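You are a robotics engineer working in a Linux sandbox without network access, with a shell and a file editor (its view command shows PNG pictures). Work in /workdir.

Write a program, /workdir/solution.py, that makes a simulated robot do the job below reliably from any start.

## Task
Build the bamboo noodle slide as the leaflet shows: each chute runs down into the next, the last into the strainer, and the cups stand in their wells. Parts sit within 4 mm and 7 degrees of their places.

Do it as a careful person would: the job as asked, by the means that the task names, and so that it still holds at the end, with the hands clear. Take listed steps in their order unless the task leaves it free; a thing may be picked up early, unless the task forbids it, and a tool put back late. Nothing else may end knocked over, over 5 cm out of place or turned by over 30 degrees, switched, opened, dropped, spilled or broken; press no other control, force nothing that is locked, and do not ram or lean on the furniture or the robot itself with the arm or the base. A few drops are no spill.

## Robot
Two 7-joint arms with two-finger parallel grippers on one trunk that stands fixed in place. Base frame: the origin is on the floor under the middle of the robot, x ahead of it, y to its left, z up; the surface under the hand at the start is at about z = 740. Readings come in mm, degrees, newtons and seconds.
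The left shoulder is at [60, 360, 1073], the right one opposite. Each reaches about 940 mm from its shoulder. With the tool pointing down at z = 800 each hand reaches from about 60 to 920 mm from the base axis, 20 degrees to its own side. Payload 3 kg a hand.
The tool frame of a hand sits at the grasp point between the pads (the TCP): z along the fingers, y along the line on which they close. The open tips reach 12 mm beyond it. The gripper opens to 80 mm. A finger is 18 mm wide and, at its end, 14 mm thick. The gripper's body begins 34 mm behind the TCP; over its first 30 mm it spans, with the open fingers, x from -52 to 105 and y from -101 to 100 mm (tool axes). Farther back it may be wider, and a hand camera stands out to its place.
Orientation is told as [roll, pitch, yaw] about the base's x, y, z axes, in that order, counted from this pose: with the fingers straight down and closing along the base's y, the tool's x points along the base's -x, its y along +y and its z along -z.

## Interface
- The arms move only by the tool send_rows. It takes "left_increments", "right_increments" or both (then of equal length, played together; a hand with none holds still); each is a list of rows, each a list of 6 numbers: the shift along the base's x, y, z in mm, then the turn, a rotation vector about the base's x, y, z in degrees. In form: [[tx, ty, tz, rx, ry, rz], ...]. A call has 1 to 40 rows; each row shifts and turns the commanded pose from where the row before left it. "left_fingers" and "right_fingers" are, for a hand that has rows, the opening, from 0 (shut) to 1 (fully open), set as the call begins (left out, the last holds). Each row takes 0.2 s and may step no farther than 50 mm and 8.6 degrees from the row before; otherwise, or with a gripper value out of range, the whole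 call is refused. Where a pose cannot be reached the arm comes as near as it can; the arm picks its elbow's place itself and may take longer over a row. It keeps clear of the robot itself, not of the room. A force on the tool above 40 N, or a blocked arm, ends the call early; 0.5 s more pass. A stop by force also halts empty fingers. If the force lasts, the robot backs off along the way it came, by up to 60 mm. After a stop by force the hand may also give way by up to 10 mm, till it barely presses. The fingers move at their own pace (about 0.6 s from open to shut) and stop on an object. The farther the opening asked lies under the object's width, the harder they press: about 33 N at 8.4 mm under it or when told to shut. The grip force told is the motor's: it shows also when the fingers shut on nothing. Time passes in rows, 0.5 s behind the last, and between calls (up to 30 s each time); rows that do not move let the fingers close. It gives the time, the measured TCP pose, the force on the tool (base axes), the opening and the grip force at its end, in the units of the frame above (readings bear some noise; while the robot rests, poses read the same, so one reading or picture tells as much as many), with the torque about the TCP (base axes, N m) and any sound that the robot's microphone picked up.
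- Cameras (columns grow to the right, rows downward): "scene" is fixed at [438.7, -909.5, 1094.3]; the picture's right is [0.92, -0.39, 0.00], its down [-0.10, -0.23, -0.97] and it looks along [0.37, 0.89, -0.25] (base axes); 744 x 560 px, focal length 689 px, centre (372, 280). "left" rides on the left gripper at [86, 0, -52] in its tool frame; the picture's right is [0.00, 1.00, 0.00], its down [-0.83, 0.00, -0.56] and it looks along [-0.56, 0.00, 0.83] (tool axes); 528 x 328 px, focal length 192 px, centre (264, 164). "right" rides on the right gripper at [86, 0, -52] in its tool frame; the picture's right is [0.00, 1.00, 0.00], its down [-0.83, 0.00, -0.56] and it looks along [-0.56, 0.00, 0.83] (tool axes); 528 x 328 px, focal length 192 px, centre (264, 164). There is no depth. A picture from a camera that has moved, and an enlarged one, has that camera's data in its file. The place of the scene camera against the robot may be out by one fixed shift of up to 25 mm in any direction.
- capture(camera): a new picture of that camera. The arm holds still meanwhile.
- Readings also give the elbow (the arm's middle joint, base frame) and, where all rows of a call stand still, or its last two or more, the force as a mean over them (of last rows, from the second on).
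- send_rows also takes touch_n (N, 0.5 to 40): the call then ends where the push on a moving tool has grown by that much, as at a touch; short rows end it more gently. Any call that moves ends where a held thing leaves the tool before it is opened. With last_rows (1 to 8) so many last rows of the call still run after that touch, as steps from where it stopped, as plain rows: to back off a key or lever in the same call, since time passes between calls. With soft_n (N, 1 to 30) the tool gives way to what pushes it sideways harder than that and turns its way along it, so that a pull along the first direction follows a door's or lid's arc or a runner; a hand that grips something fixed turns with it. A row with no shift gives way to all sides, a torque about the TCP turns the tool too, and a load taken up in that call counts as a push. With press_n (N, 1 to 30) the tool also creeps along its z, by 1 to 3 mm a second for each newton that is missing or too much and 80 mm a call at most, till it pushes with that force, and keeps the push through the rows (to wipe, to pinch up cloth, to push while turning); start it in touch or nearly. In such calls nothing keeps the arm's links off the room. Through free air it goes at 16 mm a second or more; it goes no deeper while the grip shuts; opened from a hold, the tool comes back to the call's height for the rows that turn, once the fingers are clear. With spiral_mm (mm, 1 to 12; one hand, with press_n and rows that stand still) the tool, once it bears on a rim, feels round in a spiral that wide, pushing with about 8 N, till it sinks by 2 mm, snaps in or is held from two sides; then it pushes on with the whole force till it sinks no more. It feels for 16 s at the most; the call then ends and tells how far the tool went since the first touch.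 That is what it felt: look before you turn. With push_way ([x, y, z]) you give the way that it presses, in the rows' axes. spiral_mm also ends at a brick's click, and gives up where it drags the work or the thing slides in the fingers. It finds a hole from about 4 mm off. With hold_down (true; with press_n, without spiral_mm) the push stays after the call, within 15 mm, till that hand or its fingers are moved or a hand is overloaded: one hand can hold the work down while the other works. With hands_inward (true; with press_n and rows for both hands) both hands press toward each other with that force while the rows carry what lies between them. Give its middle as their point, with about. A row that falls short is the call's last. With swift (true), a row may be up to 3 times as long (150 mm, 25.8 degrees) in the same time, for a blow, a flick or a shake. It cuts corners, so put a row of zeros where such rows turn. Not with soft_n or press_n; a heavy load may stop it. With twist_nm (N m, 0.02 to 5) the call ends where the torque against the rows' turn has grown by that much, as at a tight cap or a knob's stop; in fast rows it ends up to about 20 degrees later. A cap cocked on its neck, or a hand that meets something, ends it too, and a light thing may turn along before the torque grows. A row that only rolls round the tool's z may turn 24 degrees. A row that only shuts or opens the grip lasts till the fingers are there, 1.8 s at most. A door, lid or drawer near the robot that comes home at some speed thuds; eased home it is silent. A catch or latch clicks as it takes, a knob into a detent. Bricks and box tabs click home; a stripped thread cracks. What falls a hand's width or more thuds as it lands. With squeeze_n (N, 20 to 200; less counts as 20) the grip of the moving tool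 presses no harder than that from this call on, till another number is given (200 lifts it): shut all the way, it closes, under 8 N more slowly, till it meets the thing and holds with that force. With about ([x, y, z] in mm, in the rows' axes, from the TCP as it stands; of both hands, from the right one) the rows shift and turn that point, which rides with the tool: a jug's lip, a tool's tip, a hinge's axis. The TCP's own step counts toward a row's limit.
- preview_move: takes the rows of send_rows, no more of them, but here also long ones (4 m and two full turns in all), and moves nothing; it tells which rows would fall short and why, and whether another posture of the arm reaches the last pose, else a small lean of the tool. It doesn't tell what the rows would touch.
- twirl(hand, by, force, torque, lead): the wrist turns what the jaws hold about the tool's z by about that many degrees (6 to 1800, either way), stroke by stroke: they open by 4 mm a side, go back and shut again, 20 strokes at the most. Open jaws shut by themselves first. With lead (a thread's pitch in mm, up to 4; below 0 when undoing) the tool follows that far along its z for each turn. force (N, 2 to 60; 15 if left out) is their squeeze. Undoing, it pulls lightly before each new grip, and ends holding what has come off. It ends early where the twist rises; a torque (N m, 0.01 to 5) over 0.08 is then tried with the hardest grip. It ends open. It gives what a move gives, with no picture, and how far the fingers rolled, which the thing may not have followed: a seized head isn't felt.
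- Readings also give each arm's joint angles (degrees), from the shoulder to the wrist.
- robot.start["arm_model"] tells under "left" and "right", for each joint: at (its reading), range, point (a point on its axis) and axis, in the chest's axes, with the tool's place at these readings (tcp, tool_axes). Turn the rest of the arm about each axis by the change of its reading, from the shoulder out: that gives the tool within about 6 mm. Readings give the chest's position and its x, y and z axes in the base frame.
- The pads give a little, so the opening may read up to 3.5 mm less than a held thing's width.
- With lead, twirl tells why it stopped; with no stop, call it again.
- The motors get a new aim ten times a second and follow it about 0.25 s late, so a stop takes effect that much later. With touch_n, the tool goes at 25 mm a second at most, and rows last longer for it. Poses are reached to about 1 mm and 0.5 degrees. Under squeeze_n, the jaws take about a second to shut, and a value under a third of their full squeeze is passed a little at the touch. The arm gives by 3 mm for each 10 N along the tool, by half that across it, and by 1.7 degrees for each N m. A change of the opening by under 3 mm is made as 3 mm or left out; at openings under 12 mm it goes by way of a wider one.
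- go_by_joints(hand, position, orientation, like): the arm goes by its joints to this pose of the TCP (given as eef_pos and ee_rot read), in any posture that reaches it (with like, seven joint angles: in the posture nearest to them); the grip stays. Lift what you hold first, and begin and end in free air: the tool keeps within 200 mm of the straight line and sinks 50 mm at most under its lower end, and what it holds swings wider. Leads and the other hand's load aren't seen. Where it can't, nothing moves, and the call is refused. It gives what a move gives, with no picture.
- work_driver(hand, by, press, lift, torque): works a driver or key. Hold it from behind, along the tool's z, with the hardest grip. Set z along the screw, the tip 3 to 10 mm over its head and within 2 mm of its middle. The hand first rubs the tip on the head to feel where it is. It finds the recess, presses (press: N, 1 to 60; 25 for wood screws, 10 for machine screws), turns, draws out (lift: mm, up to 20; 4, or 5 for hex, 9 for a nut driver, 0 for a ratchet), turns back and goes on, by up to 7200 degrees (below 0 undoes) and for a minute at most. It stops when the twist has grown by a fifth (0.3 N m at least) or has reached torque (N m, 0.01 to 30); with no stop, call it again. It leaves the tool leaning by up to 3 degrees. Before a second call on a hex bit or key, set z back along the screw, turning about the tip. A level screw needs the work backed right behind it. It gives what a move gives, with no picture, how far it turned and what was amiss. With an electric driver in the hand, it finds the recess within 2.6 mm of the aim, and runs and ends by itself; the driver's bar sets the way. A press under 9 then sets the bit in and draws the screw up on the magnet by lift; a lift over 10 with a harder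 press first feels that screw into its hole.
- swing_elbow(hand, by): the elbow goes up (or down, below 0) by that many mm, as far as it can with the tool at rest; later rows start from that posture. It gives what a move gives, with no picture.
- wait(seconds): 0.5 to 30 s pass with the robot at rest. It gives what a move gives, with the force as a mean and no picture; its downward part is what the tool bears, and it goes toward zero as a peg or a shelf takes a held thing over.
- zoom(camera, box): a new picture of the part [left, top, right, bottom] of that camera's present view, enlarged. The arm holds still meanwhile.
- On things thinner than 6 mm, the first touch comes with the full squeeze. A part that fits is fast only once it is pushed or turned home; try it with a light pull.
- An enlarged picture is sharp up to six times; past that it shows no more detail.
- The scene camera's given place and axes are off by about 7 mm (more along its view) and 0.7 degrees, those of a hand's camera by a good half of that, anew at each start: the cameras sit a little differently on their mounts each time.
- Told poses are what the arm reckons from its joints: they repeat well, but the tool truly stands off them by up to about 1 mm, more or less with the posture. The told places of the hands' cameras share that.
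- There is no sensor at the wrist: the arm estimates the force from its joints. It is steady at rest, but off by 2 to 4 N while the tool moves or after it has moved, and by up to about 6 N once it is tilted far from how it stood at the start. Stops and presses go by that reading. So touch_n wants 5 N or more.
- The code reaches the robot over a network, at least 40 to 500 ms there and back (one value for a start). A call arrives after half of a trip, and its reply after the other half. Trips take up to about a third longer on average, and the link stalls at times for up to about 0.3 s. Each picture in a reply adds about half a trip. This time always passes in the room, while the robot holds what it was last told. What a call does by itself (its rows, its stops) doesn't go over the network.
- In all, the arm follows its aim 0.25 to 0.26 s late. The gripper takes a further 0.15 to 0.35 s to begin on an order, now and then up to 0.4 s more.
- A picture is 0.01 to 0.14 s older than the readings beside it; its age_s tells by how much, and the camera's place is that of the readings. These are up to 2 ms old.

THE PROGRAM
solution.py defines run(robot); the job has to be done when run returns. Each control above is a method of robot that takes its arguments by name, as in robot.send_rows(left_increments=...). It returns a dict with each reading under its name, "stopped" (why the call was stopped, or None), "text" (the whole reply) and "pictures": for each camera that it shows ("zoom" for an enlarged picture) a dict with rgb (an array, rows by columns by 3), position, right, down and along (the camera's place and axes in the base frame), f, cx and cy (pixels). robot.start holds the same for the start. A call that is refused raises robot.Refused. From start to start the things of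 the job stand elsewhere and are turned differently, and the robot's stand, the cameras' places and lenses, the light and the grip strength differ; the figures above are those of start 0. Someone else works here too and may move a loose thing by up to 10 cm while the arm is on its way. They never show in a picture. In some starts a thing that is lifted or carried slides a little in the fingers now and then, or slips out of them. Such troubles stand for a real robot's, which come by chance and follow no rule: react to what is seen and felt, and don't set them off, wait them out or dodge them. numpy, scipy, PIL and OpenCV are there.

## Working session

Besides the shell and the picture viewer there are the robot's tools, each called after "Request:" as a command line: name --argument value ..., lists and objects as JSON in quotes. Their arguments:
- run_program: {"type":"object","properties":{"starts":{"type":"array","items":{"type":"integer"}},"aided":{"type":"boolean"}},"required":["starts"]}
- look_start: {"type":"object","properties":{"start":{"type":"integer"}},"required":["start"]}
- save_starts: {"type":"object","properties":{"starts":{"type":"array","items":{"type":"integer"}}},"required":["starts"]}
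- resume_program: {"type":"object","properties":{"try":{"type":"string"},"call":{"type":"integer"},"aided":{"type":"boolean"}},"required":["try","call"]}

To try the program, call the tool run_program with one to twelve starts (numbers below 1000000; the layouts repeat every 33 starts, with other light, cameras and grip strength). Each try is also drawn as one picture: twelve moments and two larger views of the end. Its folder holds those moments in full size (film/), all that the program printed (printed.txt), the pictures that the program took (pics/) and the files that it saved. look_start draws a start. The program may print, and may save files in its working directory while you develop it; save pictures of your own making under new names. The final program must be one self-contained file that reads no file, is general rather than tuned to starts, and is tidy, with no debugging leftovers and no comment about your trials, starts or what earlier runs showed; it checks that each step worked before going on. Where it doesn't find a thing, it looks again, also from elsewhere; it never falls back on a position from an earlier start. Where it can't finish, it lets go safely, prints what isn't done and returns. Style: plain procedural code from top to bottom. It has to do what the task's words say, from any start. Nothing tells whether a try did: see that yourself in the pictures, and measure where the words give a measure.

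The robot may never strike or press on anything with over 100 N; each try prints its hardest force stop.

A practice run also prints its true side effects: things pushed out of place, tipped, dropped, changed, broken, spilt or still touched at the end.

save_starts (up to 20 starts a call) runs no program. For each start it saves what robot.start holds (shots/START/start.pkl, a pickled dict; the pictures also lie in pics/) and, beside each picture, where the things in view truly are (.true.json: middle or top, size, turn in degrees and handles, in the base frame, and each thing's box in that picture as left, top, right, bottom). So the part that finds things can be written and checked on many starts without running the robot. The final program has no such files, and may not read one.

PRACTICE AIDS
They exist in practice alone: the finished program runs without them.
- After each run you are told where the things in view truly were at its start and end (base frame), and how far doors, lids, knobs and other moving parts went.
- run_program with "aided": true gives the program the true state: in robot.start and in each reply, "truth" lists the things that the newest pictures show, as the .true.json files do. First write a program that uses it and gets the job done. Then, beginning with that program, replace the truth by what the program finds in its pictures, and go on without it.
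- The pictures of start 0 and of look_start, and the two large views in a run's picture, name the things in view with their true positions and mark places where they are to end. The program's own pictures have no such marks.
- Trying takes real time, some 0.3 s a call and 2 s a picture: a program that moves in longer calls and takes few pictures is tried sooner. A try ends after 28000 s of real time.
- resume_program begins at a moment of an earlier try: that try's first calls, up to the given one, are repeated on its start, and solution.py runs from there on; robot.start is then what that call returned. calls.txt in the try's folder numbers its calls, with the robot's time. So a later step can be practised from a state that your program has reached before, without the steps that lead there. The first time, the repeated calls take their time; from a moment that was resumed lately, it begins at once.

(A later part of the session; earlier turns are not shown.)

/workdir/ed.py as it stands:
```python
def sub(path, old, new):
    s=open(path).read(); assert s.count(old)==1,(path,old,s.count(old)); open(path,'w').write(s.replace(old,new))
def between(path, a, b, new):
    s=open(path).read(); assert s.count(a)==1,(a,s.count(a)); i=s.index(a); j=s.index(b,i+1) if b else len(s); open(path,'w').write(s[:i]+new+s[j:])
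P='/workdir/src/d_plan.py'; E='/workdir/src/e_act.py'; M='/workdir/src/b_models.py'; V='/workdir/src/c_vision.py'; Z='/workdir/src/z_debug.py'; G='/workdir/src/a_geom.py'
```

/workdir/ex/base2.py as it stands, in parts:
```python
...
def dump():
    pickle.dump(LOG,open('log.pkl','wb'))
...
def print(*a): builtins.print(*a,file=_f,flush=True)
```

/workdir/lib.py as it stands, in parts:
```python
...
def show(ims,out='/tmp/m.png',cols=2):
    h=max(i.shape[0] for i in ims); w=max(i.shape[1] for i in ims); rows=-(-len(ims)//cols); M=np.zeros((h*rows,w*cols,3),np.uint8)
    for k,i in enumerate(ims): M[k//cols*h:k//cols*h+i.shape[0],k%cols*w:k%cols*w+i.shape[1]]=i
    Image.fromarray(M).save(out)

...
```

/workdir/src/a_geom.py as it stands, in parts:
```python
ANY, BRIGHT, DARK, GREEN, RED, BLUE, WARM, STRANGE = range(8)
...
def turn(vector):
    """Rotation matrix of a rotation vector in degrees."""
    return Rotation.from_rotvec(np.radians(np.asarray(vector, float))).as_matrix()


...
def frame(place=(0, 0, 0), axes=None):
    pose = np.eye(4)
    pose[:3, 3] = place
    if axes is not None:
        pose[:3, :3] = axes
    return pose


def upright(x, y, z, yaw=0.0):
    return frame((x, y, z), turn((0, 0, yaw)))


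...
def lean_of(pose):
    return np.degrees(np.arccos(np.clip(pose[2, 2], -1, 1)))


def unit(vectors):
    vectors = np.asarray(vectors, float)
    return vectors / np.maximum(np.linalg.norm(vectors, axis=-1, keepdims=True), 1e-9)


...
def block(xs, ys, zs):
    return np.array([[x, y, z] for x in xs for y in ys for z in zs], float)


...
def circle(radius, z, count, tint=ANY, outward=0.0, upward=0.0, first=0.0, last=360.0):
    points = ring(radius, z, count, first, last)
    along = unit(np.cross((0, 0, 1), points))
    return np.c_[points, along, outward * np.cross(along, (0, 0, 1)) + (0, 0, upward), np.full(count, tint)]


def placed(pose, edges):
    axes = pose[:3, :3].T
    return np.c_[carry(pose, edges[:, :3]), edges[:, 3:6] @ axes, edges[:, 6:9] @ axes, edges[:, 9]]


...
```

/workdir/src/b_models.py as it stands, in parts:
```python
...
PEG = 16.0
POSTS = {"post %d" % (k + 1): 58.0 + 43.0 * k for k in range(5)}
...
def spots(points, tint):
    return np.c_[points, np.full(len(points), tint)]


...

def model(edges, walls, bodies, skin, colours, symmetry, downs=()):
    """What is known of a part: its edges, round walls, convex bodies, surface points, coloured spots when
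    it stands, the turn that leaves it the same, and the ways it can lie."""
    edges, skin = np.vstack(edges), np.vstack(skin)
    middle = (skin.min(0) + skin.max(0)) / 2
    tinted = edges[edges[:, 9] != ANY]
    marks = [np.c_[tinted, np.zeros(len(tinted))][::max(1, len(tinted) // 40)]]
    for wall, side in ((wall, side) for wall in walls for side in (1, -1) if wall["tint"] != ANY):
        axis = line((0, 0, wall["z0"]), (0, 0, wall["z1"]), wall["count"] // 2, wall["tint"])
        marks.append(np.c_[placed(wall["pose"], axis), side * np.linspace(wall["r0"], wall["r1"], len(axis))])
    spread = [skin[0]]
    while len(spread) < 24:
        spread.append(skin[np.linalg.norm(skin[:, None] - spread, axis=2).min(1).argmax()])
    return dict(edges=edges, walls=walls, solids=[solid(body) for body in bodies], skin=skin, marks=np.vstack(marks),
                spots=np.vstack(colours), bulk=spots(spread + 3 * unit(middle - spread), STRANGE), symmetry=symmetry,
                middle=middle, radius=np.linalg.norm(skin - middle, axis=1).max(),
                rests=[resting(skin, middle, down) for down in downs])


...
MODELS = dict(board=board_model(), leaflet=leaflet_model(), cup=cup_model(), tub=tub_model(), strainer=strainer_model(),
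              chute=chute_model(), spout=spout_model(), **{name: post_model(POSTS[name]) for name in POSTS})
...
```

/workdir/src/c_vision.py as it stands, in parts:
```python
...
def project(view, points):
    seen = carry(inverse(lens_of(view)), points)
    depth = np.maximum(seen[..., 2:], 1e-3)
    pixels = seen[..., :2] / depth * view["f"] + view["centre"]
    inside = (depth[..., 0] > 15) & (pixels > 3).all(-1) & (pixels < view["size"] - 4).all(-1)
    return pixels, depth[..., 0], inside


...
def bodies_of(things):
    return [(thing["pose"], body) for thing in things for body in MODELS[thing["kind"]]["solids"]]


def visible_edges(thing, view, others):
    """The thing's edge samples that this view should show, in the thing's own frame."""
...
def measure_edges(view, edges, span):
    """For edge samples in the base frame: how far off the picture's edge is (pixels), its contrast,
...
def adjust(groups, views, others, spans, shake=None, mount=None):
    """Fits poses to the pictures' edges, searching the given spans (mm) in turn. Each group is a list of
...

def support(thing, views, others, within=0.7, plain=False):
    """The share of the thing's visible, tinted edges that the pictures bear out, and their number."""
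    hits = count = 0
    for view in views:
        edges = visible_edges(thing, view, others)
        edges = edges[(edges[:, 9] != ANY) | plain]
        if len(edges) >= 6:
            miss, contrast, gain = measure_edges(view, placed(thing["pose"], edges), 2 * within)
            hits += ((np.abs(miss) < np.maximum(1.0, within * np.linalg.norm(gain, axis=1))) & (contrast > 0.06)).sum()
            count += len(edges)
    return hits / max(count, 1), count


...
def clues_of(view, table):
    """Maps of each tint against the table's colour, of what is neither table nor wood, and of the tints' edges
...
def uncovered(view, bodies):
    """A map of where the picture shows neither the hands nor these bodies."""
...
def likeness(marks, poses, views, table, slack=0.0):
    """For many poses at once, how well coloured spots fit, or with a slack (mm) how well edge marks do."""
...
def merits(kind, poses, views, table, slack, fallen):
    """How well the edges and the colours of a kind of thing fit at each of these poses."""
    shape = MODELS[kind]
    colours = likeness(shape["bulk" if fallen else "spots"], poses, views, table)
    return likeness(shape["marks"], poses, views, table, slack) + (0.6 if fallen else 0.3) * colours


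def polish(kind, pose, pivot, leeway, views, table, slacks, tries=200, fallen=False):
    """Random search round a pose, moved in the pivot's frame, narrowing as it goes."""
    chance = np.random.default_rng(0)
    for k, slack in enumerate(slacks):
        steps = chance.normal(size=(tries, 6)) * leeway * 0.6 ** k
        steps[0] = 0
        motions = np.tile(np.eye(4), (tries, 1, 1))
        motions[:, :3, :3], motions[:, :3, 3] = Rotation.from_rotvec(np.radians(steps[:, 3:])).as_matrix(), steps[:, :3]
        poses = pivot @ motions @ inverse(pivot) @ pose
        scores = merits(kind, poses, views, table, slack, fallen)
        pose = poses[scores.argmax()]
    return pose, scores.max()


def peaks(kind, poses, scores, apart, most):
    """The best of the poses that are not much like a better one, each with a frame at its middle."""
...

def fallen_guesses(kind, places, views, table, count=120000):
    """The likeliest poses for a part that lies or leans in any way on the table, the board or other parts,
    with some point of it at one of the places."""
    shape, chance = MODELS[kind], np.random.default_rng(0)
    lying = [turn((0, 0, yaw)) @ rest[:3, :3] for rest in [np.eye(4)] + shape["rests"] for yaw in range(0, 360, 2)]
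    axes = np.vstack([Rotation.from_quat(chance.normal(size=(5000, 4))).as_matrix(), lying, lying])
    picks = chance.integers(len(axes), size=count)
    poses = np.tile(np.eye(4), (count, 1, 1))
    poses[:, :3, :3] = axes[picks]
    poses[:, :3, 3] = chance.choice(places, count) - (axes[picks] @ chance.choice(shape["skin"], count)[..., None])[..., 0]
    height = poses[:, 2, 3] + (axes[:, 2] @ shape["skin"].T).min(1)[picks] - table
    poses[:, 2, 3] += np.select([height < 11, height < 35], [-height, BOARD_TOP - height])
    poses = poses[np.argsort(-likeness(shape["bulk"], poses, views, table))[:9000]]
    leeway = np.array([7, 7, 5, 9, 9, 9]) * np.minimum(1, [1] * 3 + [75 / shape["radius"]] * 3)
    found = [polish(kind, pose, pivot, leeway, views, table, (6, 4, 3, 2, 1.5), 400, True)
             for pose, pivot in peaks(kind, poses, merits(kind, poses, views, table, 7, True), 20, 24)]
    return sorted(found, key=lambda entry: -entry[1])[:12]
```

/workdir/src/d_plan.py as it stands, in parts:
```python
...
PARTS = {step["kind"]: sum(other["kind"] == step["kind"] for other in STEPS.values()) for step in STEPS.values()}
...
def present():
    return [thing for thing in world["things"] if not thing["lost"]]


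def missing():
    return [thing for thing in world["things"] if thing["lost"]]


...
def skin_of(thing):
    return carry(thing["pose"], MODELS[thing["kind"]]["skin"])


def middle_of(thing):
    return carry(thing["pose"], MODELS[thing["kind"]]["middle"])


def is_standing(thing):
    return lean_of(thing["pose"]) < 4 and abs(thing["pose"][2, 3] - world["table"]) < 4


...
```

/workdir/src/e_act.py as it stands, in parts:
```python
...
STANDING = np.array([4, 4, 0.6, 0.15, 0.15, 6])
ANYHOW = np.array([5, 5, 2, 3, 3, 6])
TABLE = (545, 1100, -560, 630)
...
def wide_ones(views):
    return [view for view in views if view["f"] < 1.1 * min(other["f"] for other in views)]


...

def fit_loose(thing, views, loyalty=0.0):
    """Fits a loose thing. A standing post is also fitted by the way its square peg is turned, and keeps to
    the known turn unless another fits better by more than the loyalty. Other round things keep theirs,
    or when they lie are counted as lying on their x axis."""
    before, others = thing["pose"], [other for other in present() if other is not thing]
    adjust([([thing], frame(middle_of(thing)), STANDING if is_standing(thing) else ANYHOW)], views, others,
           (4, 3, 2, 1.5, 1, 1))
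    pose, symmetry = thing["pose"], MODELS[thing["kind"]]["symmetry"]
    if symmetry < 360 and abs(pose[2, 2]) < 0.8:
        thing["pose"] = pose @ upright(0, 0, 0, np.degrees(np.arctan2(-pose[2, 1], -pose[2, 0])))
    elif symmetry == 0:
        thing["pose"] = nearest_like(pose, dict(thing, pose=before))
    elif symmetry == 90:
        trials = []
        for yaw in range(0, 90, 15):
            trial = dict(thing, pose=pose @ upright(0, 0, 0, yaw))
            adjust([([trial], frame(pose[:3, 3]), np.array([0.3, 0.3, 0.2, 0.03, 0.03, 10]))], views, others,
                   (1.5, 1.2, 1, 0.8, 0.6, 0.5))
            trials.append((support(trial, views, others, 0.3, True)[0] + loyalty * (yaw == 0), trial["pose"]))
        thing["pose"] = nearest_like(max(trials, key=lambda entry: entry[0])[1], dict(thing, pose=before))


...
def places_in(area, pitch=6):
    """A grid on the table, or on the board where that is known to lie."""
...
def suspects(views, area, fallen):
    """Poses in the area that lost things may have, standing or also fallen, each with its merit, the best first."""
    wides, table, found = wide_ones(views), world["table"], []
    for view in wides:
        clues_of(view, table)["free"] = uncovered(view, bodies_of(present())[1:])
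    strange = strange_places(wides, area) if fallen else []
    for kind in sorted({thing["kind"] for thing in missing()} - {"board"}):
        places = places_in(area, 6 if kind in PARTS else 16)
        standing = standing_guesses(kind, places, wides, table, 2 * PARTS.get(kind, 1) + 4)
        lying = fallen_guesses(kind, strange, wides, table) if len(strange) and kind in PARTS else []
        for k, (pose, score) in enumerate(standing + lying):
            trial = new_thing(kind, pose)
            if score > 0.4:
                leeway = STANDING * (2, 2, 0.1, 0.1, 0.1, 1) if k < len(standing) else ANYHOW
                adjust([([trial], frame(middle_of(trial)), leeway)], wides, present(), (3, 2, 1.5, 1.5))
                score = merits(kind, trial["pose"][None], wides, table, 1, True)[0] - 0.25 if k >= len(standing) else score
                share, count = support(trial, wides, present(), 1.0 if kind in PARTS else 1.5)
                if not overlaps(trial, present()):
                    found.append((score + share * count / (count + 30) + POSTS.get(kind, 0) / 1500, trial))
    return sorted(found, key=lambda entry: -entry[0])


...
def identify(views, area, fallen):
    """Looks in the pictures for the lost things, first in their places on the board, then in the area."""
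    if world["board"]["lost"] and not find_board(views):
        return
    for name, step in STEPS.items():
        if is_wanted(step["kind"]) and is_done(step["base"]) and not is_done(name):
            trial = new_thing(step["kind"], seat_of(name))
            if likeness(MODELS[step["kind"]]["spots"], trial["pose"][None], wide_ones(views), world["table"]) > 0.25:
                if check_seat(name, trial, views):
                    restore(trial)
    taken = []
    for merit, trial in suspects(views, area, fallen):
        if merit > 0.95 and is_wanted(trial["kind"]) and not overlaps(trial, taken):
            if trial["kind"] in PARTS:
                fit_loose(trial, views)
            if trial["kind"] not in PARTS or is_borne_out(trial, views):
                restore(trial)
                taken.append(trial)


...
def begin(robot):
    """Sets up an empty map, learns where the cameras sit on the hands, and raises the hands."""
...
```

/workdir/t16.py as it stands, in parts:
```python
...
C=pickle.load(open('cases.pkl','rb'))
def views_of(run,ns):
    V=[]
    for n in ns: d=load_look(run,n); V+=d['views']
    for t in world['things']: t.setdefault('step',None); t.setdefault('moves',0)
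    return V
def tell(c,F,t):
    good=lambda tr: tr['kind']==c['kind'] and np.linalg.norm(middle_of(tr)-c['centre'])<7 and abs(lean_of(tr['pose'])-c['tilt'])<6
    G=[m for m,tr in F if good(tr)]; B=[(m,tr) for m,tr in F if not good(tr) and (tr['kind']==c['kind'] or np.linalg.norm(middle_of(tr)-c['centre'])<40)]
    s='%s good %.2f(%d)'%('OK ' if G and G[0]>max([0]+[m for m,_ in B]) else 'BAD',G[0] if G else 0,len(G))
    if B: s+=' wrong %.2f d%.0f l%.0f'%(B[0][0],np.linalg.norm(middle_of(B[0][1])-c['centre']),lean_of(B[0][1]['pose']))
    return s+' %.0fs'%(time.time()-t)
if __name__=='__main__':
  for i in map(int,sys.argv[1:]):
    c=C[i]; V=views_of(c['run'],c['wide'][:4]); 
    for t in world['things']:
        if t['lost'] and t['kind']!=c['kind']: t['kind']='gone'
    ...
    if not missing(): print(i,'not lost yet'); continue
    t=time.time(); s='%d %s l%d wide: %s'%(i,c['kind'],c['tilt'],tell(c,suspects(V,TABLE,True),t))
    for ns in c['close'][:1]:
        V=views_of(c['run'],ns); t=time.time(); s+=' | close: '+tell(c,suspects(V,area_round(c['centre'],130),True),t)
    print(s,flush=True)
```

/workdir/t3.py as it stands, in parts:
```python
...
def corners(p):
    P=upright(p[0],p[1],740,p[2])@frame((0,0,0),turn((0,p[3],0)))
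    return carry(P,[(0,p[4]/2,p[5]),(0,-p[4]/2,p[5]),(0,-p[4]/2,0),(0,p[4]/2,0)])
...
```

View /tmp/m.png

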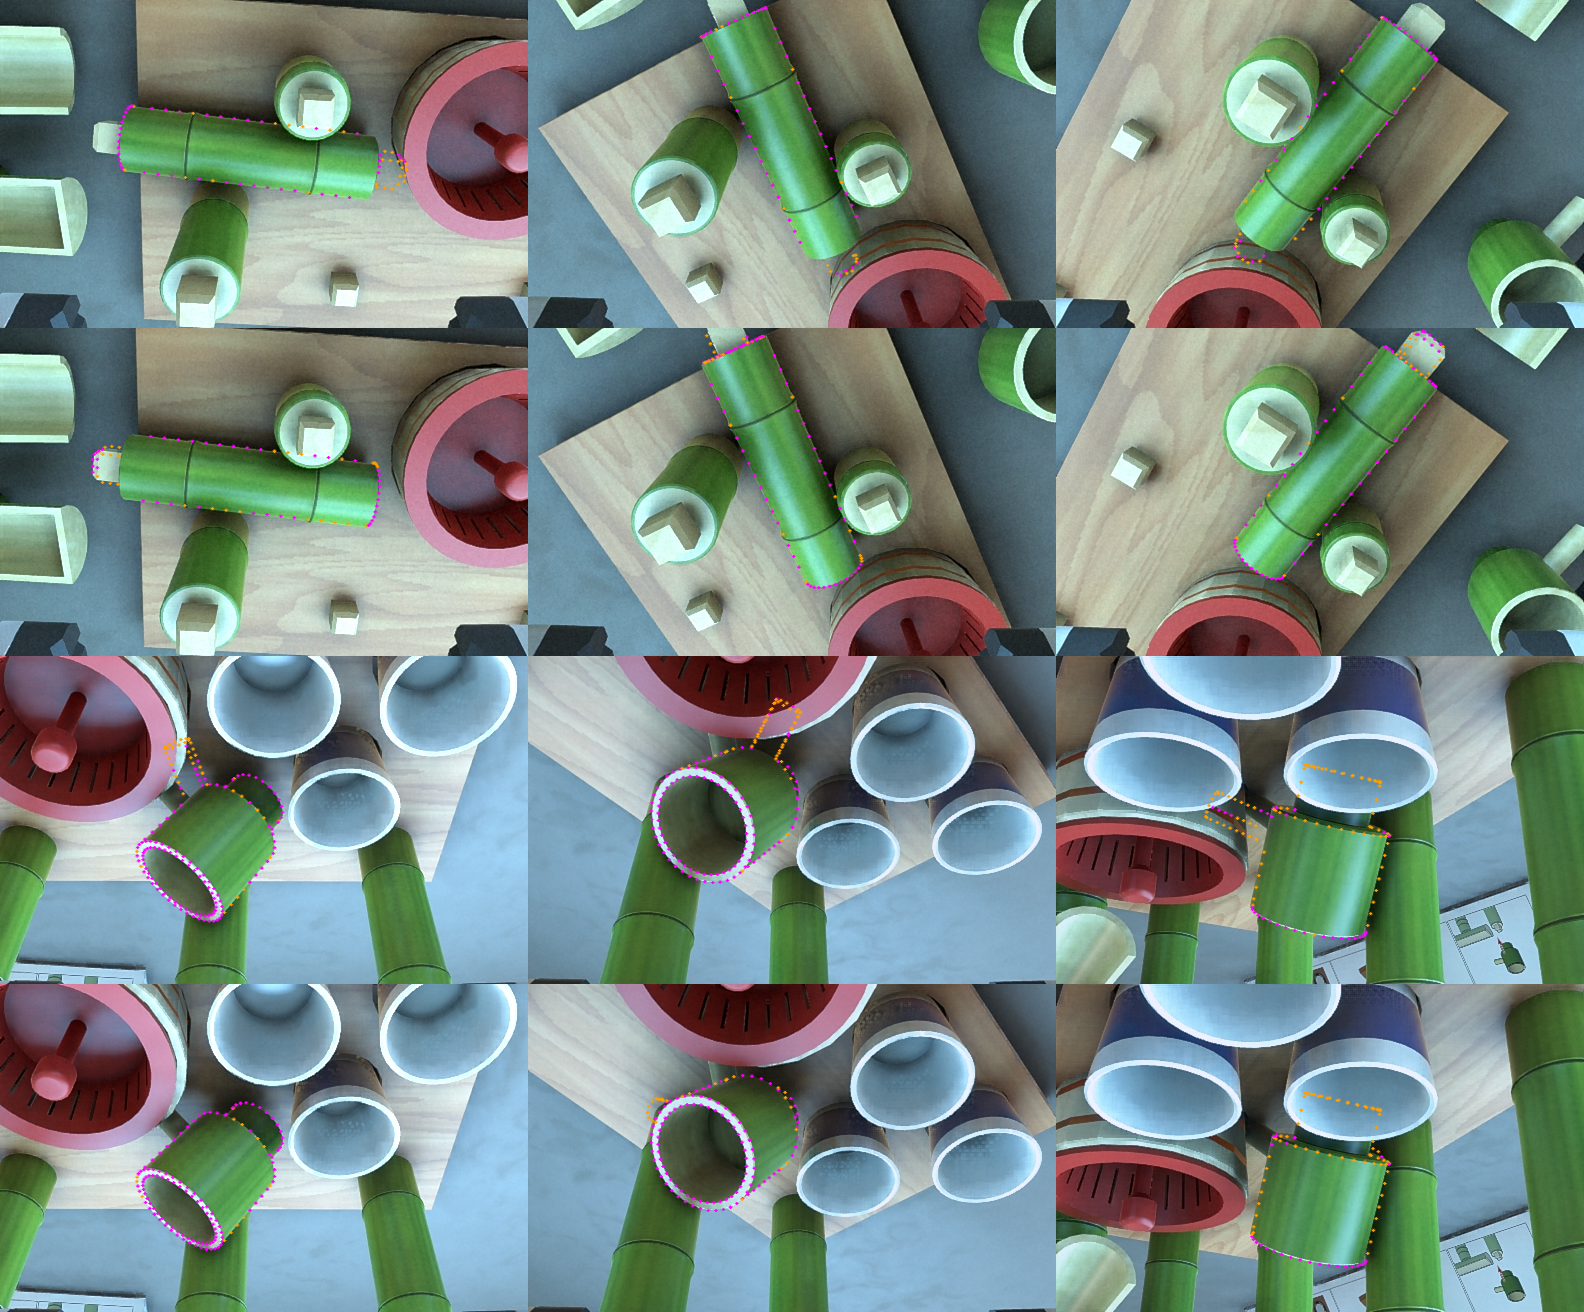

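```bash
cd /workdir; cat > /tmp/e1.py <<'EOF'
from ed import *
sub(M,'''    spread = [skin[0]]
    while len(spread) < 24:
        spread.append(skin[np.linalg.norm(skin[:, None] - spread, axis=2).min(1).argmax()])
''','''    bulk = spots(np.vstack([spread_in(body, 30 // len(bodies)) for body in bodies]), STRANGE)
''')
sub(M,'bulk=spots(spread + 3 * unit(middle - spread), STRANGE), symmetry=symmetry,','bulk=bulk, symmetry=symmetry,')
sub(M,'def model(edges','''def spread_in(corners, count):
    """Points far apart from each other, a little inside a convex body."""
    points = [corners[0]]
    while len(points) < count:
        points.append(corners[np.linalg.norm(corners[:, None] - points, axis=2).min(1).argmax()])
    return points + 3.5 * unit(corners.mean(0) - points)


def model(edges''')
sub(V,'(0.6 if fallen else 0.3) * colours','(1.0 if fallen else 0.3) * colours')
sub(E,'True)[0] - 0.25 if','True)[0] - 0.6 if')
EOF
./py /tmp/e1.py && (python3 t16.py $(seq 0 16) > /tmp/a.txt 2>&1 & python3 t16.py $(seq 17 37) > /tmp/b.txt 2>&1; wait); cat /tmp/a.txt /tmp/b.txt
```

```text
0 chute l83 wide: OK  good 1.23(7) wrong 1.09 d3 l89 4s | close: OK  good 1.30(5) wrong 0.97 d4 l71 2s
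1 spout l90 wide: OK  good 1.36(2) wrong 1.15 d15 l94 3s | close: OK  good 1.43(2) wrong 1.13 d9 l87 2s
2 post 2 l90 wide: OK  good 1.45(2) wrong 1.07 d7 l77 3s | close: OK  good 1.54(3) wrong 0.98 d4 l57 2s
3 chute l83 wide: BAD good 1.04(1) wrong 1.05 d10 l83 4s | close: OK  good 1.36(5) wrong 0.99 d8 l78 2s
4 post 4 l90 wide: OK  good 1.32(3) wrong 0.90 d104 l18 3s | close: OK  good 1.56(1) wrong 1.34 d16 l96 2s
5 chute l83 wide: OK  good 1.19(3) wrong 1.02 d4 l76 4s | close: OK  good 1.17(3) wrong 1.07 d3 l90 2s
6 post 2 l90 wide: OK  good 1.42(2) wrong 1.09 d2 l71 3s | close: OK  good 1.38(1) wrong 1.11 d4 l104 2s
7 post 3 l90 wide: BAD good 1.15(3) wrong 1.30 d16 l89 3s | close: OK  good 1.47(3) wrong 1.24 d16 l99 2s
8 chute l17 wide: BAD good 0.00(0) wrong 0.44 d37 l81 4s
9 chute l12 wide: BAD good 0.00(0) wrong 0.82 d6 l27 4s | close: OK  good 1.38(4) wrong 1.08 d5 l0 3s
10 spout l34 wide: BAD good 0.00(0) wrong 0.85 d28 l41 3s | close: BAD good 1.19(2) wrong 1.22 d24 l34 4s
11 strainer l42 wide: OK  good 1.56(3) wrong 1.35 d8 l44 1s
12 post 5 l90 wide: BAD good 1.16(1) wrong 1.35 d15 l93 3s | close: BAD good 0.00(0) wrong 1.36 d7 l93 2s
13 post 5 l90 wide: OK  good 1.59(1) wrong 1.09 d9 l85 3s | close: OK  good 1.58(1) wrong 1.27 d17 l92 2s
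14 chute l83 wide: OK  good 1.13(6) wrong 0.84 d2 l72 4s | close: OK  good 1.24(4) wrong 0.87 d7 l91 2s
15 chute l29 wide: OK  good 1.34(6) wrong 1.06 d2 l36 4s
16 chute l83 wide: OK  good 1.05(1) wrong 0.81 d5 l76 4s | close: OK  good 1.28(6) wrong 0.93 d12 l84 3s
17 post 3 l90 wide: BAD good 0.00(0) wrong 1.14 d10 l84 3s
18 chute l83 wide: BAD good 0.00(0) wrong 1.13 d326 l83 4s
19 chute l83 wide: OK  good 1.13(4) wrong 0.81 d7 l81 4s
20 cup l83 wide: BAD good 0.00(0) wrong 0.74 d11 l0 2s
21 post 5 l90 wide: BAD good 0.00(0) wrong 1.08 d4 l84 3s
22 spout l90 wide: BAD good 0.00(0) wrong 0.87 d1 l80 3s
23 post 5 l90 wide: OK  good 1.11(1) wrong 0.74 d337 l99 3s
24 chute l66 wide: BAD good 0.00(0) wrong 1.22 d336 l0 4s
25 spout l54 wide: BAD good 0.00(0) wrong 0.65 d196 l120 4s
26 cup l83 wide: OK  good 1.18(5) wrong 0.79 d12 l129 2s
27 post 2 l90 wide: BAD good 0.00(0) wrong 1.12 d224 l93 3s
28 post 5 l90 wide: OK  good 1.28(2) wrong 1.14 d16 l84 3s
29 spout l67 wide: OK  good 1.07(1) wrong 1.07 d25 l72 4s
30 strainer l9 wide: OK  good 1.67(3) wrong 1.46 d3 l2 2s
31 cup l83 wide: BAD good 0.00(0) wrong 0.66 d449 l38 2s
32 post 2 l90 wide: OK  good 1.18(1) wrong 1.03 d31 l55 3s
33 chute l83 wide: OK  good 1.17(3) wrong 1.13 d195 l83 4s
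34 chute l83 wide: BAD good 1.13(4) wrong 1.17 d195 l83 4s
35 post 2 l90 wide: BAD good 0.00(0) wrong 1.20 d483 l90 3s
36 post 5 l90 wide: BAD good 0.00(0) wrong 0.83 d262 l157 3s
37 spout l91 wide: OK  good 1.13(2) wrong 1.04 d27 l86 4s
```

```bash
cd /workdir; cat > /tmp/e1.py <<'EOF'
from ed import *
sub(V,'''    for k, slack in enumerate(slacks):
        steps = chance.normal(size=(tries, 6)) * leeway * 0.6 ** k
''','''    for slack in slacks:
        steps = chance.normal(size=(tries, 6)) * leeway * slack / slacks[0] * chance.uniform(0.3, 1.3, (tries, 1))
''')
between(V,'    leeway = np.array([7, 7, 5, 9, 9, 9])',None,'''    leeway = np.array([9, 9, 7, 13, 13, 13]) * np.minimum(1, [1] * 3 + [55 / shape["radius"]] * 3)
    found = [polish(kind, pose, pivot, leeway, views, table, (7, 7, 6, 5, 4, 4, 3, 3, 2, 2, 1.5), 250, True)
             for pose, pivot in peaks(kind, poses, merits(kind, poses, views, table, 7, True), 16, 40)]
    return sorted(found, key=lambda entry: -entry[1])[:20]
''')
sub(V,'count=120000','count=240000')
sub(V,'[:9000]','[:24000]')
sub(E,'''                leeway = STANDING * (2, 2, 0.1, 0.1, 0.1, 1) if k < len(standing) else ANYHOW
                adjust([([trial], frame(middle_of(trial)), leeway)], wides, present(), (3, 2, 1.5, 1.5))
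''','''                leeway = STANDING * (2, 2, 0.1, 0.1, 0.1, 1) if k < len(standing) else 2 * ANYHOW
                spans = (6, 5, 4, 3, 3, 2, 2, 1.5, 1.5)[5 * (k < len(standing)):]
                adjust([([trial], frame(middle_of(trial)), leeway)], wides, present(), spans)
''')
s=open('t16.py').read()
s=s.replace("c['wide'][:4]","c['wide'][:4] if c['run'][:3]!='011' else c['wide']")
s=s.replace("    G=[m","""    for m,tr in F: FE.append((I[0],good(tr),np.linalg.norm(middle_of(tr)-c['centre']),feat(tr)))
    G=[m""").replace("def tell(","""FE=[];I=[0]
def feat(tr):
    W=wide_ones(I[1]); sh=MODELS[tr['kind']]; P=tr['pose'][None]
    return [likeness(sh['marks'],P,W,740,1)[0],likeness(sh['bulk'],P,W,740)[0],*support(tr,W,present(),1.),*support(tr,W,present(),1.,True),*support(tr,I[1],present(),.7,True)]
def tell(""").replace("    t=time.time(); s=","    I[:]=[(i,'w'),V]; t=time.time(); s=").replace("V=views_of(c['run'],ns); t=","V=views_of(c['run'],ns); I[:]=[(i,'c'),V]; t=")
s=s.replace("    B=[","    B=[").replace("and (tr['kind']==c['kind'] or np.linalg.norm(middle_of(tr)-c['centre'])<40)","and np.linalg.norm(middle_of(tr)-c['centre'])<120")
s+="  pickle.dump(FE,open('/tmp/fe%s.pkl'%sys.argv[1],'wb'))\n"
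open('t16.py','w').write(s)
EOF
./py /tmp/e1.py && (python3 t16.py $(seq 0 16) > /tmp/a.txt 2>&1 & python3 t16.py $(seq 17 37) > /tmp/b.txt 2>&1; wait); cat /tmp/a.txt /tmp/b.txt
```

```text
0 chute l83 wide: OK  good 1.21(20) 8s | close: OK  good 1.31(20) wrong 0.61 d9 l0 5s
1 spout l90 wide: OK  good 1.37(3) wrong 1.28 d16 l90 7s | close: OK  good 1.41(4) wrong 1.24 d24 l90 5s
2 post 2 l90 wide: OK  good 1.50(7) wrong 1.09 d4 l65 6s | close: OK  good 1.65(8) wrong 1.01 d3 l57 5s
3 chute l83 wide: BAD good 0.00(0) wrong 1.08 d9 l83 7s | close: OK  good 1.36(13) wrong 0.93 d8 l121 5s
4 post 4 l90 wide: OK  good 1.34(5) wrong 0.94 d49 l62 7s | close: OK  good 1.56(1) wrong 1.52 d17 l93 6s
5 chute l83 wide: OK  good 1.16(16) wrong 0.99 d5 l77 8s | close: OK  good 1.29(10) wrong 0.96 d11 l123 5s
6 post 2 l90 wide: OK  good 1.44(5) wrong 1.10 d4 l70 7s | close: OK  good 1.45(2) wrong 1.32 d1 l96 5s
7 post 3 l90 wide: BAD good 1.17(9) wrong 1.24 d17 l88 7s | close: OK  good 1.47(6) wrong 1.46 d16 l88 5s
8 chute l17 wide: OK  good 1.04(1) wrong 0.51 d39 l122 7s
9 chute l12 wide: BAD good 0.00(0) wrong 0.78 d7 l32 7s | close: OK  good 1.38(12) wrong 1.16 d4 l26 5s
10 spout l34 wide: BAD good 0.92(1) wrong 1.03 d11 l36 7s | close: BAD good 1.20(2) wrong 1.23 d9 l33 9s
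11 strainer l42 wide: OK  good 1.57(4) wrong 1.23 d7 l154 3s
12 post 5 l90 wide: BAD good 1.23(1) wrong 1.36 d15 l92 6s | close: OK  good 1.52(1) wrong 1.29 d17 l97 5s
13 post 5 l90 wide: OK  good 1.58(1) wrong 1.08 d8 l86 7s | close: OK  good 1.58(1) wrong 1.49 d17 l91 5s
14 chute l83 wide: OK  good 1.16(12) wrong 0.82 d6 l101 7s | close: OK  good 1.27(11) wrong 0.91 d8 l87 5s
15 chute l29 wide: OK  good 1.33(14) wrong 1.01 d8 l26 7s
16 chute l83 wide: OK  good 1.05(5) wrong 0.79 d6 l74 7s | close: OK  good 1.29(8) wrong 0.89 d3 l119 5s
17 post 3 l90 wide: OK  good 1.32(1) wrong 1.15 d3 l97 13s
18 chute l83 wide: OK  good 1.00(10) wrong 0.90 d7 l25 13s
19 chute l83 wide: OK  good 1.16(2) wrong 0.75 d10 l65 14s
20 cup l83 wide: OK  good 1.23(1) wrong 1.00 d4 l106 10s
21 post 5 l90 wide: BAD good 0.00(0) 14s
22 spout l90 wide: OK  good 1.04(2) wrong 0.94 d2 l82 14s
23 post 5 l90 wide: OK  good 1.21(1) 12s
24 chute l66 wide: OK  good 1.18(7) wrong 0.95 d109 l0 14s
25 spout l54 wide: BAD good 0.00(0) wrong 1.20 d22 l53 13s
26 cup l83 wide: OK  good 1.21(6) wrong 0.73 d14 l130 11s
27 post 2 l90 wide: BAD good 0.00(0) wrong 1.22 d5 l81 12s
28 post 5 l90 wide: BAD good 0.00(0) wrong 1.19 d3 l83 13s
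29 spout l67 wide: OK  good 1.19(3) wrong 1.12 d23 l65 14s
30 strainer l9 wide: OK  good 1.71(19) wrong 1.43 d5 l0 9s
31 cup l83 wide: BAD good 0.00(0) wrong 0.65 d3 l0 10s
32 post 2 l90 wide: OK  good 1.19(2) wrong 1.17 d16 l87 13s
33 chute l83 wide: OK  good 1.20(5) 15s
34 chute l83 wide: OK  good 1.18(15) 15s
35 post 2 l90 wide: BAD good 0.00(0) 14s
36 post 5 l90 wide: BAD good 0.00(0) 12s
37 spout l91 wide: OK  good 1.20(4) wrong 1.04 d24 l91 14s
```

```bash
cd /workdir; cat > /tmp/d5.py <<'EOF'
from t16 import *
FE=sum([pickle.load(open(f,'rb')) for f in ('/tmp/fe0.pkl','/tmp/fe17.pkl')],[])
for key in [(4,'c'),(7,'c'),(7,'w'),(12,'w'),(13,'c'),(32,'w'),(10,'c'),(25,'w')]:
    print(key)
    for k,g,d,f in [x for x in FE if x[0]==key][:3]: print('  ',g,round(d),np.array(f))
ims=[]
for i in (4,7,13):
    c=C[i]; V=wide_ones(views_of(c['run'],c['close'][0]))
    for v in V[:3]:
        p=project(v,c['centre'][None])[0][0]; M=np.array([[.5,0,p[0]-100],[0,.5,p[1]-70]])
        cl=clues_of(v,740); s=np.dstack([cl['colours'][...,6]]*2+[255-255*uncovered(v,bodies_of(present())[1:])])
        ims+=[cv2.warpAffine(x,M,(400,280),flags=cv2.WARP_INVERSE_MAP|cv2.INTER_LINEAR) for x in (v['rgb'],s)]
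show(ims,cols=6)
EOF
./py /tmp/d5.py
```

```text
(4, 'c')
   True 1 [  0.46   0.83   0.86 210.     0.85 282.     0.85 531.  ]
   False 17 [  0.46   0.82   0.86 148.     0.78 219.     0.72 432.  ]
   False 17 [  0.46   0.81   0.87 147.     0.77 225.     0.71 444.  ]
(7, 'c')
   True 1 [  0.42   0.86   0.8  196.     0.78 263.     0.79 510.  ]
   True 1 [  0.42   0.86   0.79 195.     0.75 265.     0.75 512.  ]
   True 1 [  0.42   0.86   0.79 196.     0.79 262.     0.78 508.  ]
(7, 'w')
   False 17 [  0.36   0.8    0.67 201.     0.63 288.     0.63 288.  ]
   False 16 [  0.37   0.79   0.67 201.     0.61 291.     0.61 291.  ]
   False 17 [  0.38   0.75   0.7  202.     0.66 282.     0.66 282.  ]
(12, 'w')
   False 15 [  0.32   0.76   0.83 199.     0.68 302.     0.68 302.  ]
   True 2 [  0.35   0.75   0.64 307.     0.59 396.     0.59 396.  ]
   False 115 [  0.21   0.86   0.16 200.     0.22 290.     0.22 290.  ]
(13, 'c')
   True 1 [  0.45   0.78   0.96 148.     0.92 228.     0.9  367.  ]
   False 17 [  0.35   0.82   0.93 148.     0.73 195.     0.72 327.  ]
   False 17 [  0.33   0.82   0.87 148.     0.74 188.     0.69 320.  ]
(32, 'w')
   True 1 [  0.37   0.77   0.69 153.     0.61 234.     0.61 234.  ]
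   True 1 [  0.4    0.75   0.67 151.     0.69 230.     0.69 230.  ]
   False 16 [  0.44   0.66   0.71 146.     0.65 213.     0.65 213.  ]
(10, 'c')
   False 9 [  0.41   0.8    0.68 306.     0.66 349.     0.68 698.  ]
   False 9 [  0.41   0.8    0.68 307.     0.65 352.     0.68 704.  ]
   False 9 [  0.41   0.8    0.67 307.     0.64 353.     0.68 706.  ]
(25, 'w')
   False 22 [   0.39    0.75    0.67 1031.      0.67 1062.      0.67 1878.  ]
   False 196 [   0.25    0.81    0.34  504.      0.32  823.      0.31 1029.  ]
   False 195 [   0.25    0.81    0.34  519.      0.32  814.      0.29 1019.  ]
```

View /tmp/m.png

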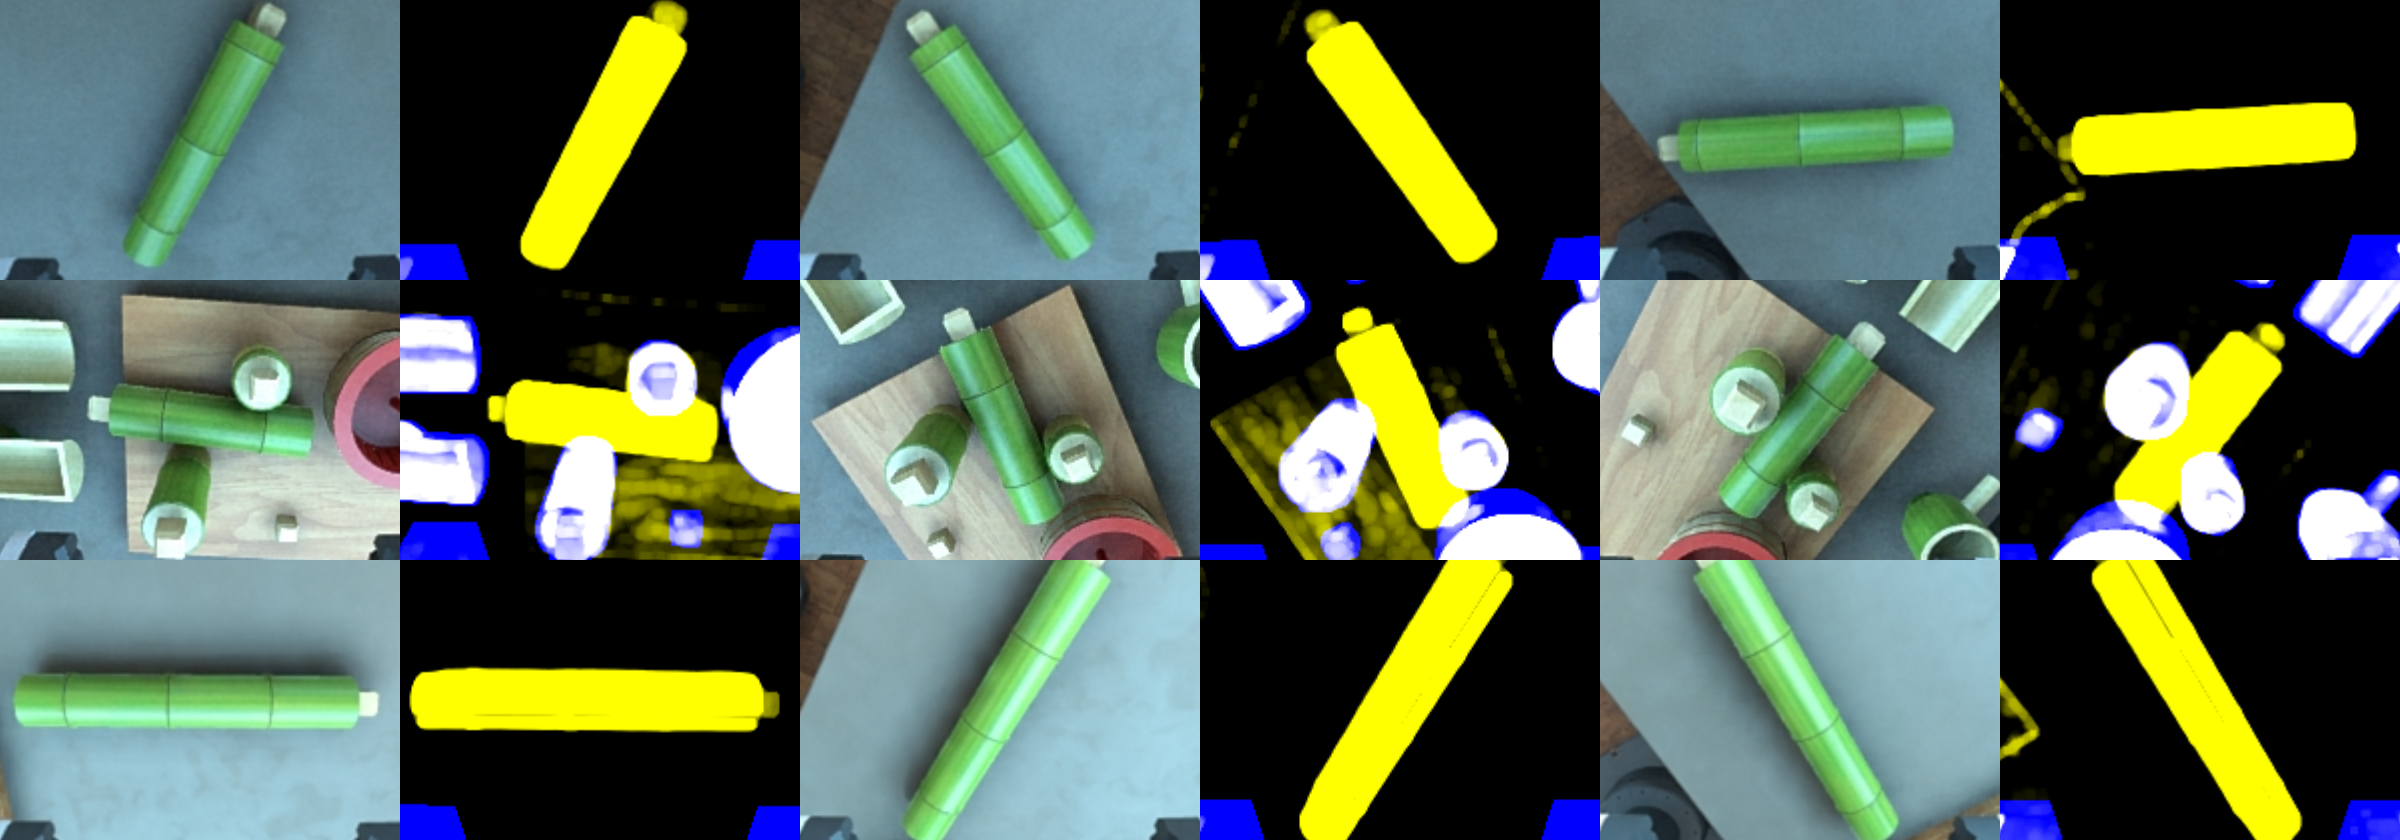

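```bash
cd /workdir; cat > /tmp/e1.py <<'EOF'
from ed import *
between(V,'def support(','# -----','''def support(thing, views, others, within=0.7, plain=False, beyond=None):
    """The share of the thing's visible, tinted edges that the pictures bear out, and their number.
    Beyond is an axis of the thing and a distance along it, where the edges that count begin."""
    hits = count = 0
    for view in views:
        edges = visible_edges(thing, view, others)
        edges = edges[(edges[:, 9] != ANY) | plain]
        edges = edges if beyond is None else edges[edges[:, beyond[0]] > beyond[1]]
        if len(edges) >= 6:
            miss, contrast, gain = measure_edges(view, placed(thing["pose"], edges), 2 * within)
            hits += ((np.abs(miss) < np.maximum(1.0, within * np.linalg.norm(gain, axis=1))) & (contrast > 0.06)).sum()
            count += len(edges)
    return hits / max(count, 1), count


''')
sub(V,'''    axes = np.vstack([Rotation.from_quat(chance.normal(size=(5000, 4))).as_matrix(), lying, lying])
    picks = chance.integers(len(axes), size=count)
''','''    axes = np.vstack([lying, Rotation.from_quat(chance.normal(size=(5000, 4))).as_matrix()])
    picks = chance.integers(chance.choice((len(lying), len(axes), len(axes)), count))
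''')
sub(E,'def fit_loose(','''def turn_by_sign(thing, views):
    """Finds at which end a fallen post has its peg, or on which side a fallen spout has its pipe."""
    height = POSTS.get(thing["kind"], PEG) - PEG
    turns, beyond = [upright(0, 0, 0, yaw) for yaw in range(0, 360, 5)], (0, 27)
    if height:
        ends = (np.eye(4), frame((0, 0, height), turn((180, 0, 0))))
        turns, beyond = [end @ upright(0, 0, 0, yaw) for end in ends for yaw in range(0, 90, 15)], (2, height + 1)

    def evidence(pose):
        trial, others = dict(thing, pose=pose), [other for other in present() if other is not thing]
        share, count = support(trial, views, others, 1.2, True, beyond)
        return (share - 0.35) * count - 100 * (skin_of(trial)[:, 2].min() < skin_of(thing)[:, 2].min() - 5)

    thing["pose"] = max((thing["pose"] @ motion for motion in turns), key=evidence)


def fit_loose(''')
sub(E,'''            if trial["kind"] in PARTS:
                fit_loose(trial, views)
''','''            if (trial["kind"] in POSTS or trial["kind"] == "spout") and not is_standing(trial):
                fit_loose(trial, views)
                turn_by_sign(trial, views)
            if trial["kind"] in PARTS:
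                fit_loose(trial, views)
''')
s=open('t16.py').read()
s=s.replace("def tell(c,F,t):","""def tell(c,F,t):
    near=[tr for m,tr in F if np.linalg.norm(middle_of(tr)-c['centre'])<120 and tr['kind']==c['kind']][:1]
    fin=''
    for tr in near:
        tr=dict(tr); V=I[1]
        if (tr["kind"] in POSTS or tr["kind"] == "spout") and not is_standing(tr): fit_loose(tr,V); turn_by_sign(tr,V)
        fit_loose(tr,V); d=np.linalg.norm(middle_of(tr)-c['centre']); dl=lean_of(tr['pose'])-c['tilt']
        fin='%s m%.2f d%.1f dl%.1f sup%.2f'%('OK ' if d<4 and abs(dl)<3 else 'BAD',[m for m,x in F if np.linalg.norm(middle_of(x)-c['centre'])<120][0],d,dl,support(tr,V,present())[0])
    return (fin or 'NONE')+' %.0fs'%(time.time()-t)
def tell0(c,F,t):""")
open('t16.py','w').write(s)
EOF
./py /tmp/e1.py && (python3 t16.py $(seq 0 19) > /tmp/a.txt 2>&1 & python3 t16.py $(seq 20 37) > /tmp/b.txt 2>&1; wait); cat /tmp/a.txt /tmp/b.txt
```

```text
0 chute l83 wide: OK  m1.21 d1.8 dl0.5 sup0.58 8s | close: OK  m1.31 d2.2 dl-0.1 sup0.64 5s
1 spout l90 wide: OK  m1.37 d1.4 dl-0.3 sup0.72 7s | close: OK  m1.42 d0.7 dl0.2 sup0.74 5s
2 post 2 l90 wide: OK  m1.49 d1.7 dl-0.5 sup0.74 7s | close: OK  m1.65 d0.7 dl-0.7 sup0.92 5s
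3 chute l83 wide: BAD m1.08 d9.1 dl0.7 sup0.65 7s | close: OK  m1.36 d0.3 dl0.3 sup0.64 5s
4 post 4 l90 wide: OK  m1.34 d2.2 dl-0.2 sup0.80 6s | close: OK  m1.57 d1.3 dl-0.8 sup0.85 5s
5 chute l83 wide: OK  m1.15 d1.3 dl-1.1 sup0.55 8s | close: OK  m1.30 d0.8 dl0.2 sup0.57 5s
6 post 2 l90 wide: OK  m1.43 d1.7 dl-0.8 sup0.78 7s | close: OK  m1.46 d1.7 dl-0.1 sup0.84 6s
7 post 3 l90 wide: OK  m1.27 d0.9 dl0.4 sup0.56 8s | close: OK  m1.45 d1.0 dl-0.4 sup0.79 6s
8 chute l17 wide: NONE 8s
9 chute l12 wide: BAD m0.86 d8.2 dl16.9 sup0.59 8s | close: OK  m1.38 d1.2 dl-0.0 sup0.93 6s
10 spout l34 wide: BAD m1.00 d7.8 dl0.6 sup0.57 8s | close: OK  m1.22 d2.6 dl-0.3 sup0.76 11s
11 strainer l42 wide: OK  m1.57 d0.3 dl0.5 sup0.99 3s
12 post 5 l90 wide: OK  m1.37 d0.6 dl-1.0 sup0.66 7s | close: OK  m1.44 d0.8 dl-0.4 sup0.92 5s
13 post 5 l90 wide: OK  m1.59 d0.6 dl-0.3 sup0.88 7s | close: OK  m1.59 d1.3 dl-0.5 sup0.94 5s
14 chute l83 wide: OK  m1.16 d0.5 dl-0.2 sup0.64 7s | close: OK  m1.27 d0.6 dl0.0 sup0.63 5s
15 chute l29 wide: OK  m1.34 d0.6 dl0.6 sup0.74 8s
16 chute l83 wide: OK  m1.06 d1.0 dl0.1 sup0.63 7s | close: OK  m1.28 d0.8 dl0.4 sup0.63 5s
17 post 3 l90 wide: OK  m1.30 d3.9 dl-1.0 sup0.78 13s
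18 chute l83 wide: OK  m0.99 d1.3 dl-0.2 sup0.39 14s
19 chute l83 wide: OK  m1.16 d0.4 dl-0.0 sup0.56 15s
20 cup l83 wide: OK  m1.21 d1.4 dl-0.4 sup0.62 10s
21 post 5 l90 wide: NONE 13s
22 spout l90 wide: OK  m1.04 d2.1 dl0.3 sup0.43 15s
23 post 5 l90 wide: OK  m1.22 d2.5 dl-0.1 sup0.65 13s
24 chute l66 wide: OK  m1.19 d0.9 dl-0.6 sup0.65 14s
25 spout l54 wide: OK  m1.24 d0.7 dl-0.5 sup0.78 16s
26 cup l83 wide: OK  m1.20 d0.4 dl0.3 sup0.77 11s
27 post 2 l90 wide: BAD m1.22 d6.6 dl-9.2 sup0.62 13s
28 post 5 l90 wide: OK  m1.28 d1.7 dl-0.2 sup0.68 14s
29 spout l67 wide: OK  m1.19 d1.5 dl-0.7 sup0.50 17s
30 strainer l9 wide: OK  m1.71 d0.2 dl0.4 sup0.84 10s
31 cup l83 wide: BAD m0.65 d3.8 dl-82.6 sup0.20 10s
32 post 2 l90 wide: OK  m1.22 d1.8 dl-1.3 sup0.68 13s
33 chute l83 wide: OK  m1.20 d0.3 dl-0.0 sup0.59 15s
34 chute l83 wide: OK  m1.18 d0.4 dl-0.1 sup0.60 15s
35 post 2 l90 wide: NONE 14s
36 post 5 l90 wide: NONE 14s
37 spout l91 wide: OK  m1.20 d0.6 dl-0.7 sup0.50 17s
```

```bash
cd /workdir; cat > /tmp/d6.py <<'EOF'
from t16 import *
ims=[]
for i in (8,9,21,31,35,36):
    c=C[i]; V=views_of(c['run'],c['wide'][:4] if c['run'][:3]!='011' else c['wide']); W=wide_ones(V)
    for v in W: clues_of(v,740)['free']=uncovered(v,bodies_of(present())[1:])
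    places = np.vstack([places_in(TABLE, 9) + (0, 0, height) for height in (12, 30, 48, 70)])
    poses = np.tile(np.eye(4), (len(places), 1, 1)); poses[:, :3, 3] = places
    s = likeness(spots(block((-4, 4), (-4, 4), [0]), STRANGE), poses, W, 740)
    sel=s>max(.55,s.max()-.15); near=np.linalg.norm(places-c['centre'],axis=1)<50
    print(i,c['kind'],c['centre'],'max',s.max().round(2),'near max',s[near].max().round(2),'sel',sel.sum(),'near',(sel&near).sum(),[t['kind'] for t in missing()])
    top=s.reshape(4,len(np.unique(places[:,0])),-1).max(0)
    im=cv2.resize(cv2.applyColorMap((top*255).astype(np.uint8),cv2.COLORMAP_TURBO)[...,::-1],None,fx=5,fy=5,interpolation=0)
    cv2.circle(im,(int((c['centre'][1]+560)/9*5),int((c['centre'][0]-545)/9*5)),25,(255,255,255)); ims.append(im)
show(ims,cols=2)
EOF
./py /tmp/d6.py
```

```text
8 chute [758.  33. 791.] max 0.88 near max 0.88 sel 111 near 72 ['chute']
9 chute [ 628. -211.  768.] max 0.82 near max 0.82 sel 77 near 22 ['chute']
21 post 5 [782. 488. 757.] max 0.95 near max 0.91 sel 635 near 93 ['cup', 'post 5', 'chute', 'chute', 'spout']
31 cup [856. -41. 786.] max 0.95 near max 0.95 sel 702 near 38 ['strainer', 'cup', 'post 2', 'post 5', 'chute', 'spout']
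35 post 2 [823. 436. 757.] max 0.95 near max 0.83 sel 546 near 54 ['cup', 'post 2', 'post 5', 'chute', 'chute', 'spout']
36 post 5 [1043.   45.  757.] max 0.95 near max 0.94 sel 546 near 89 ['cup', 'post 2', 'post 5', 'chute', 'chute', 'spout']
```

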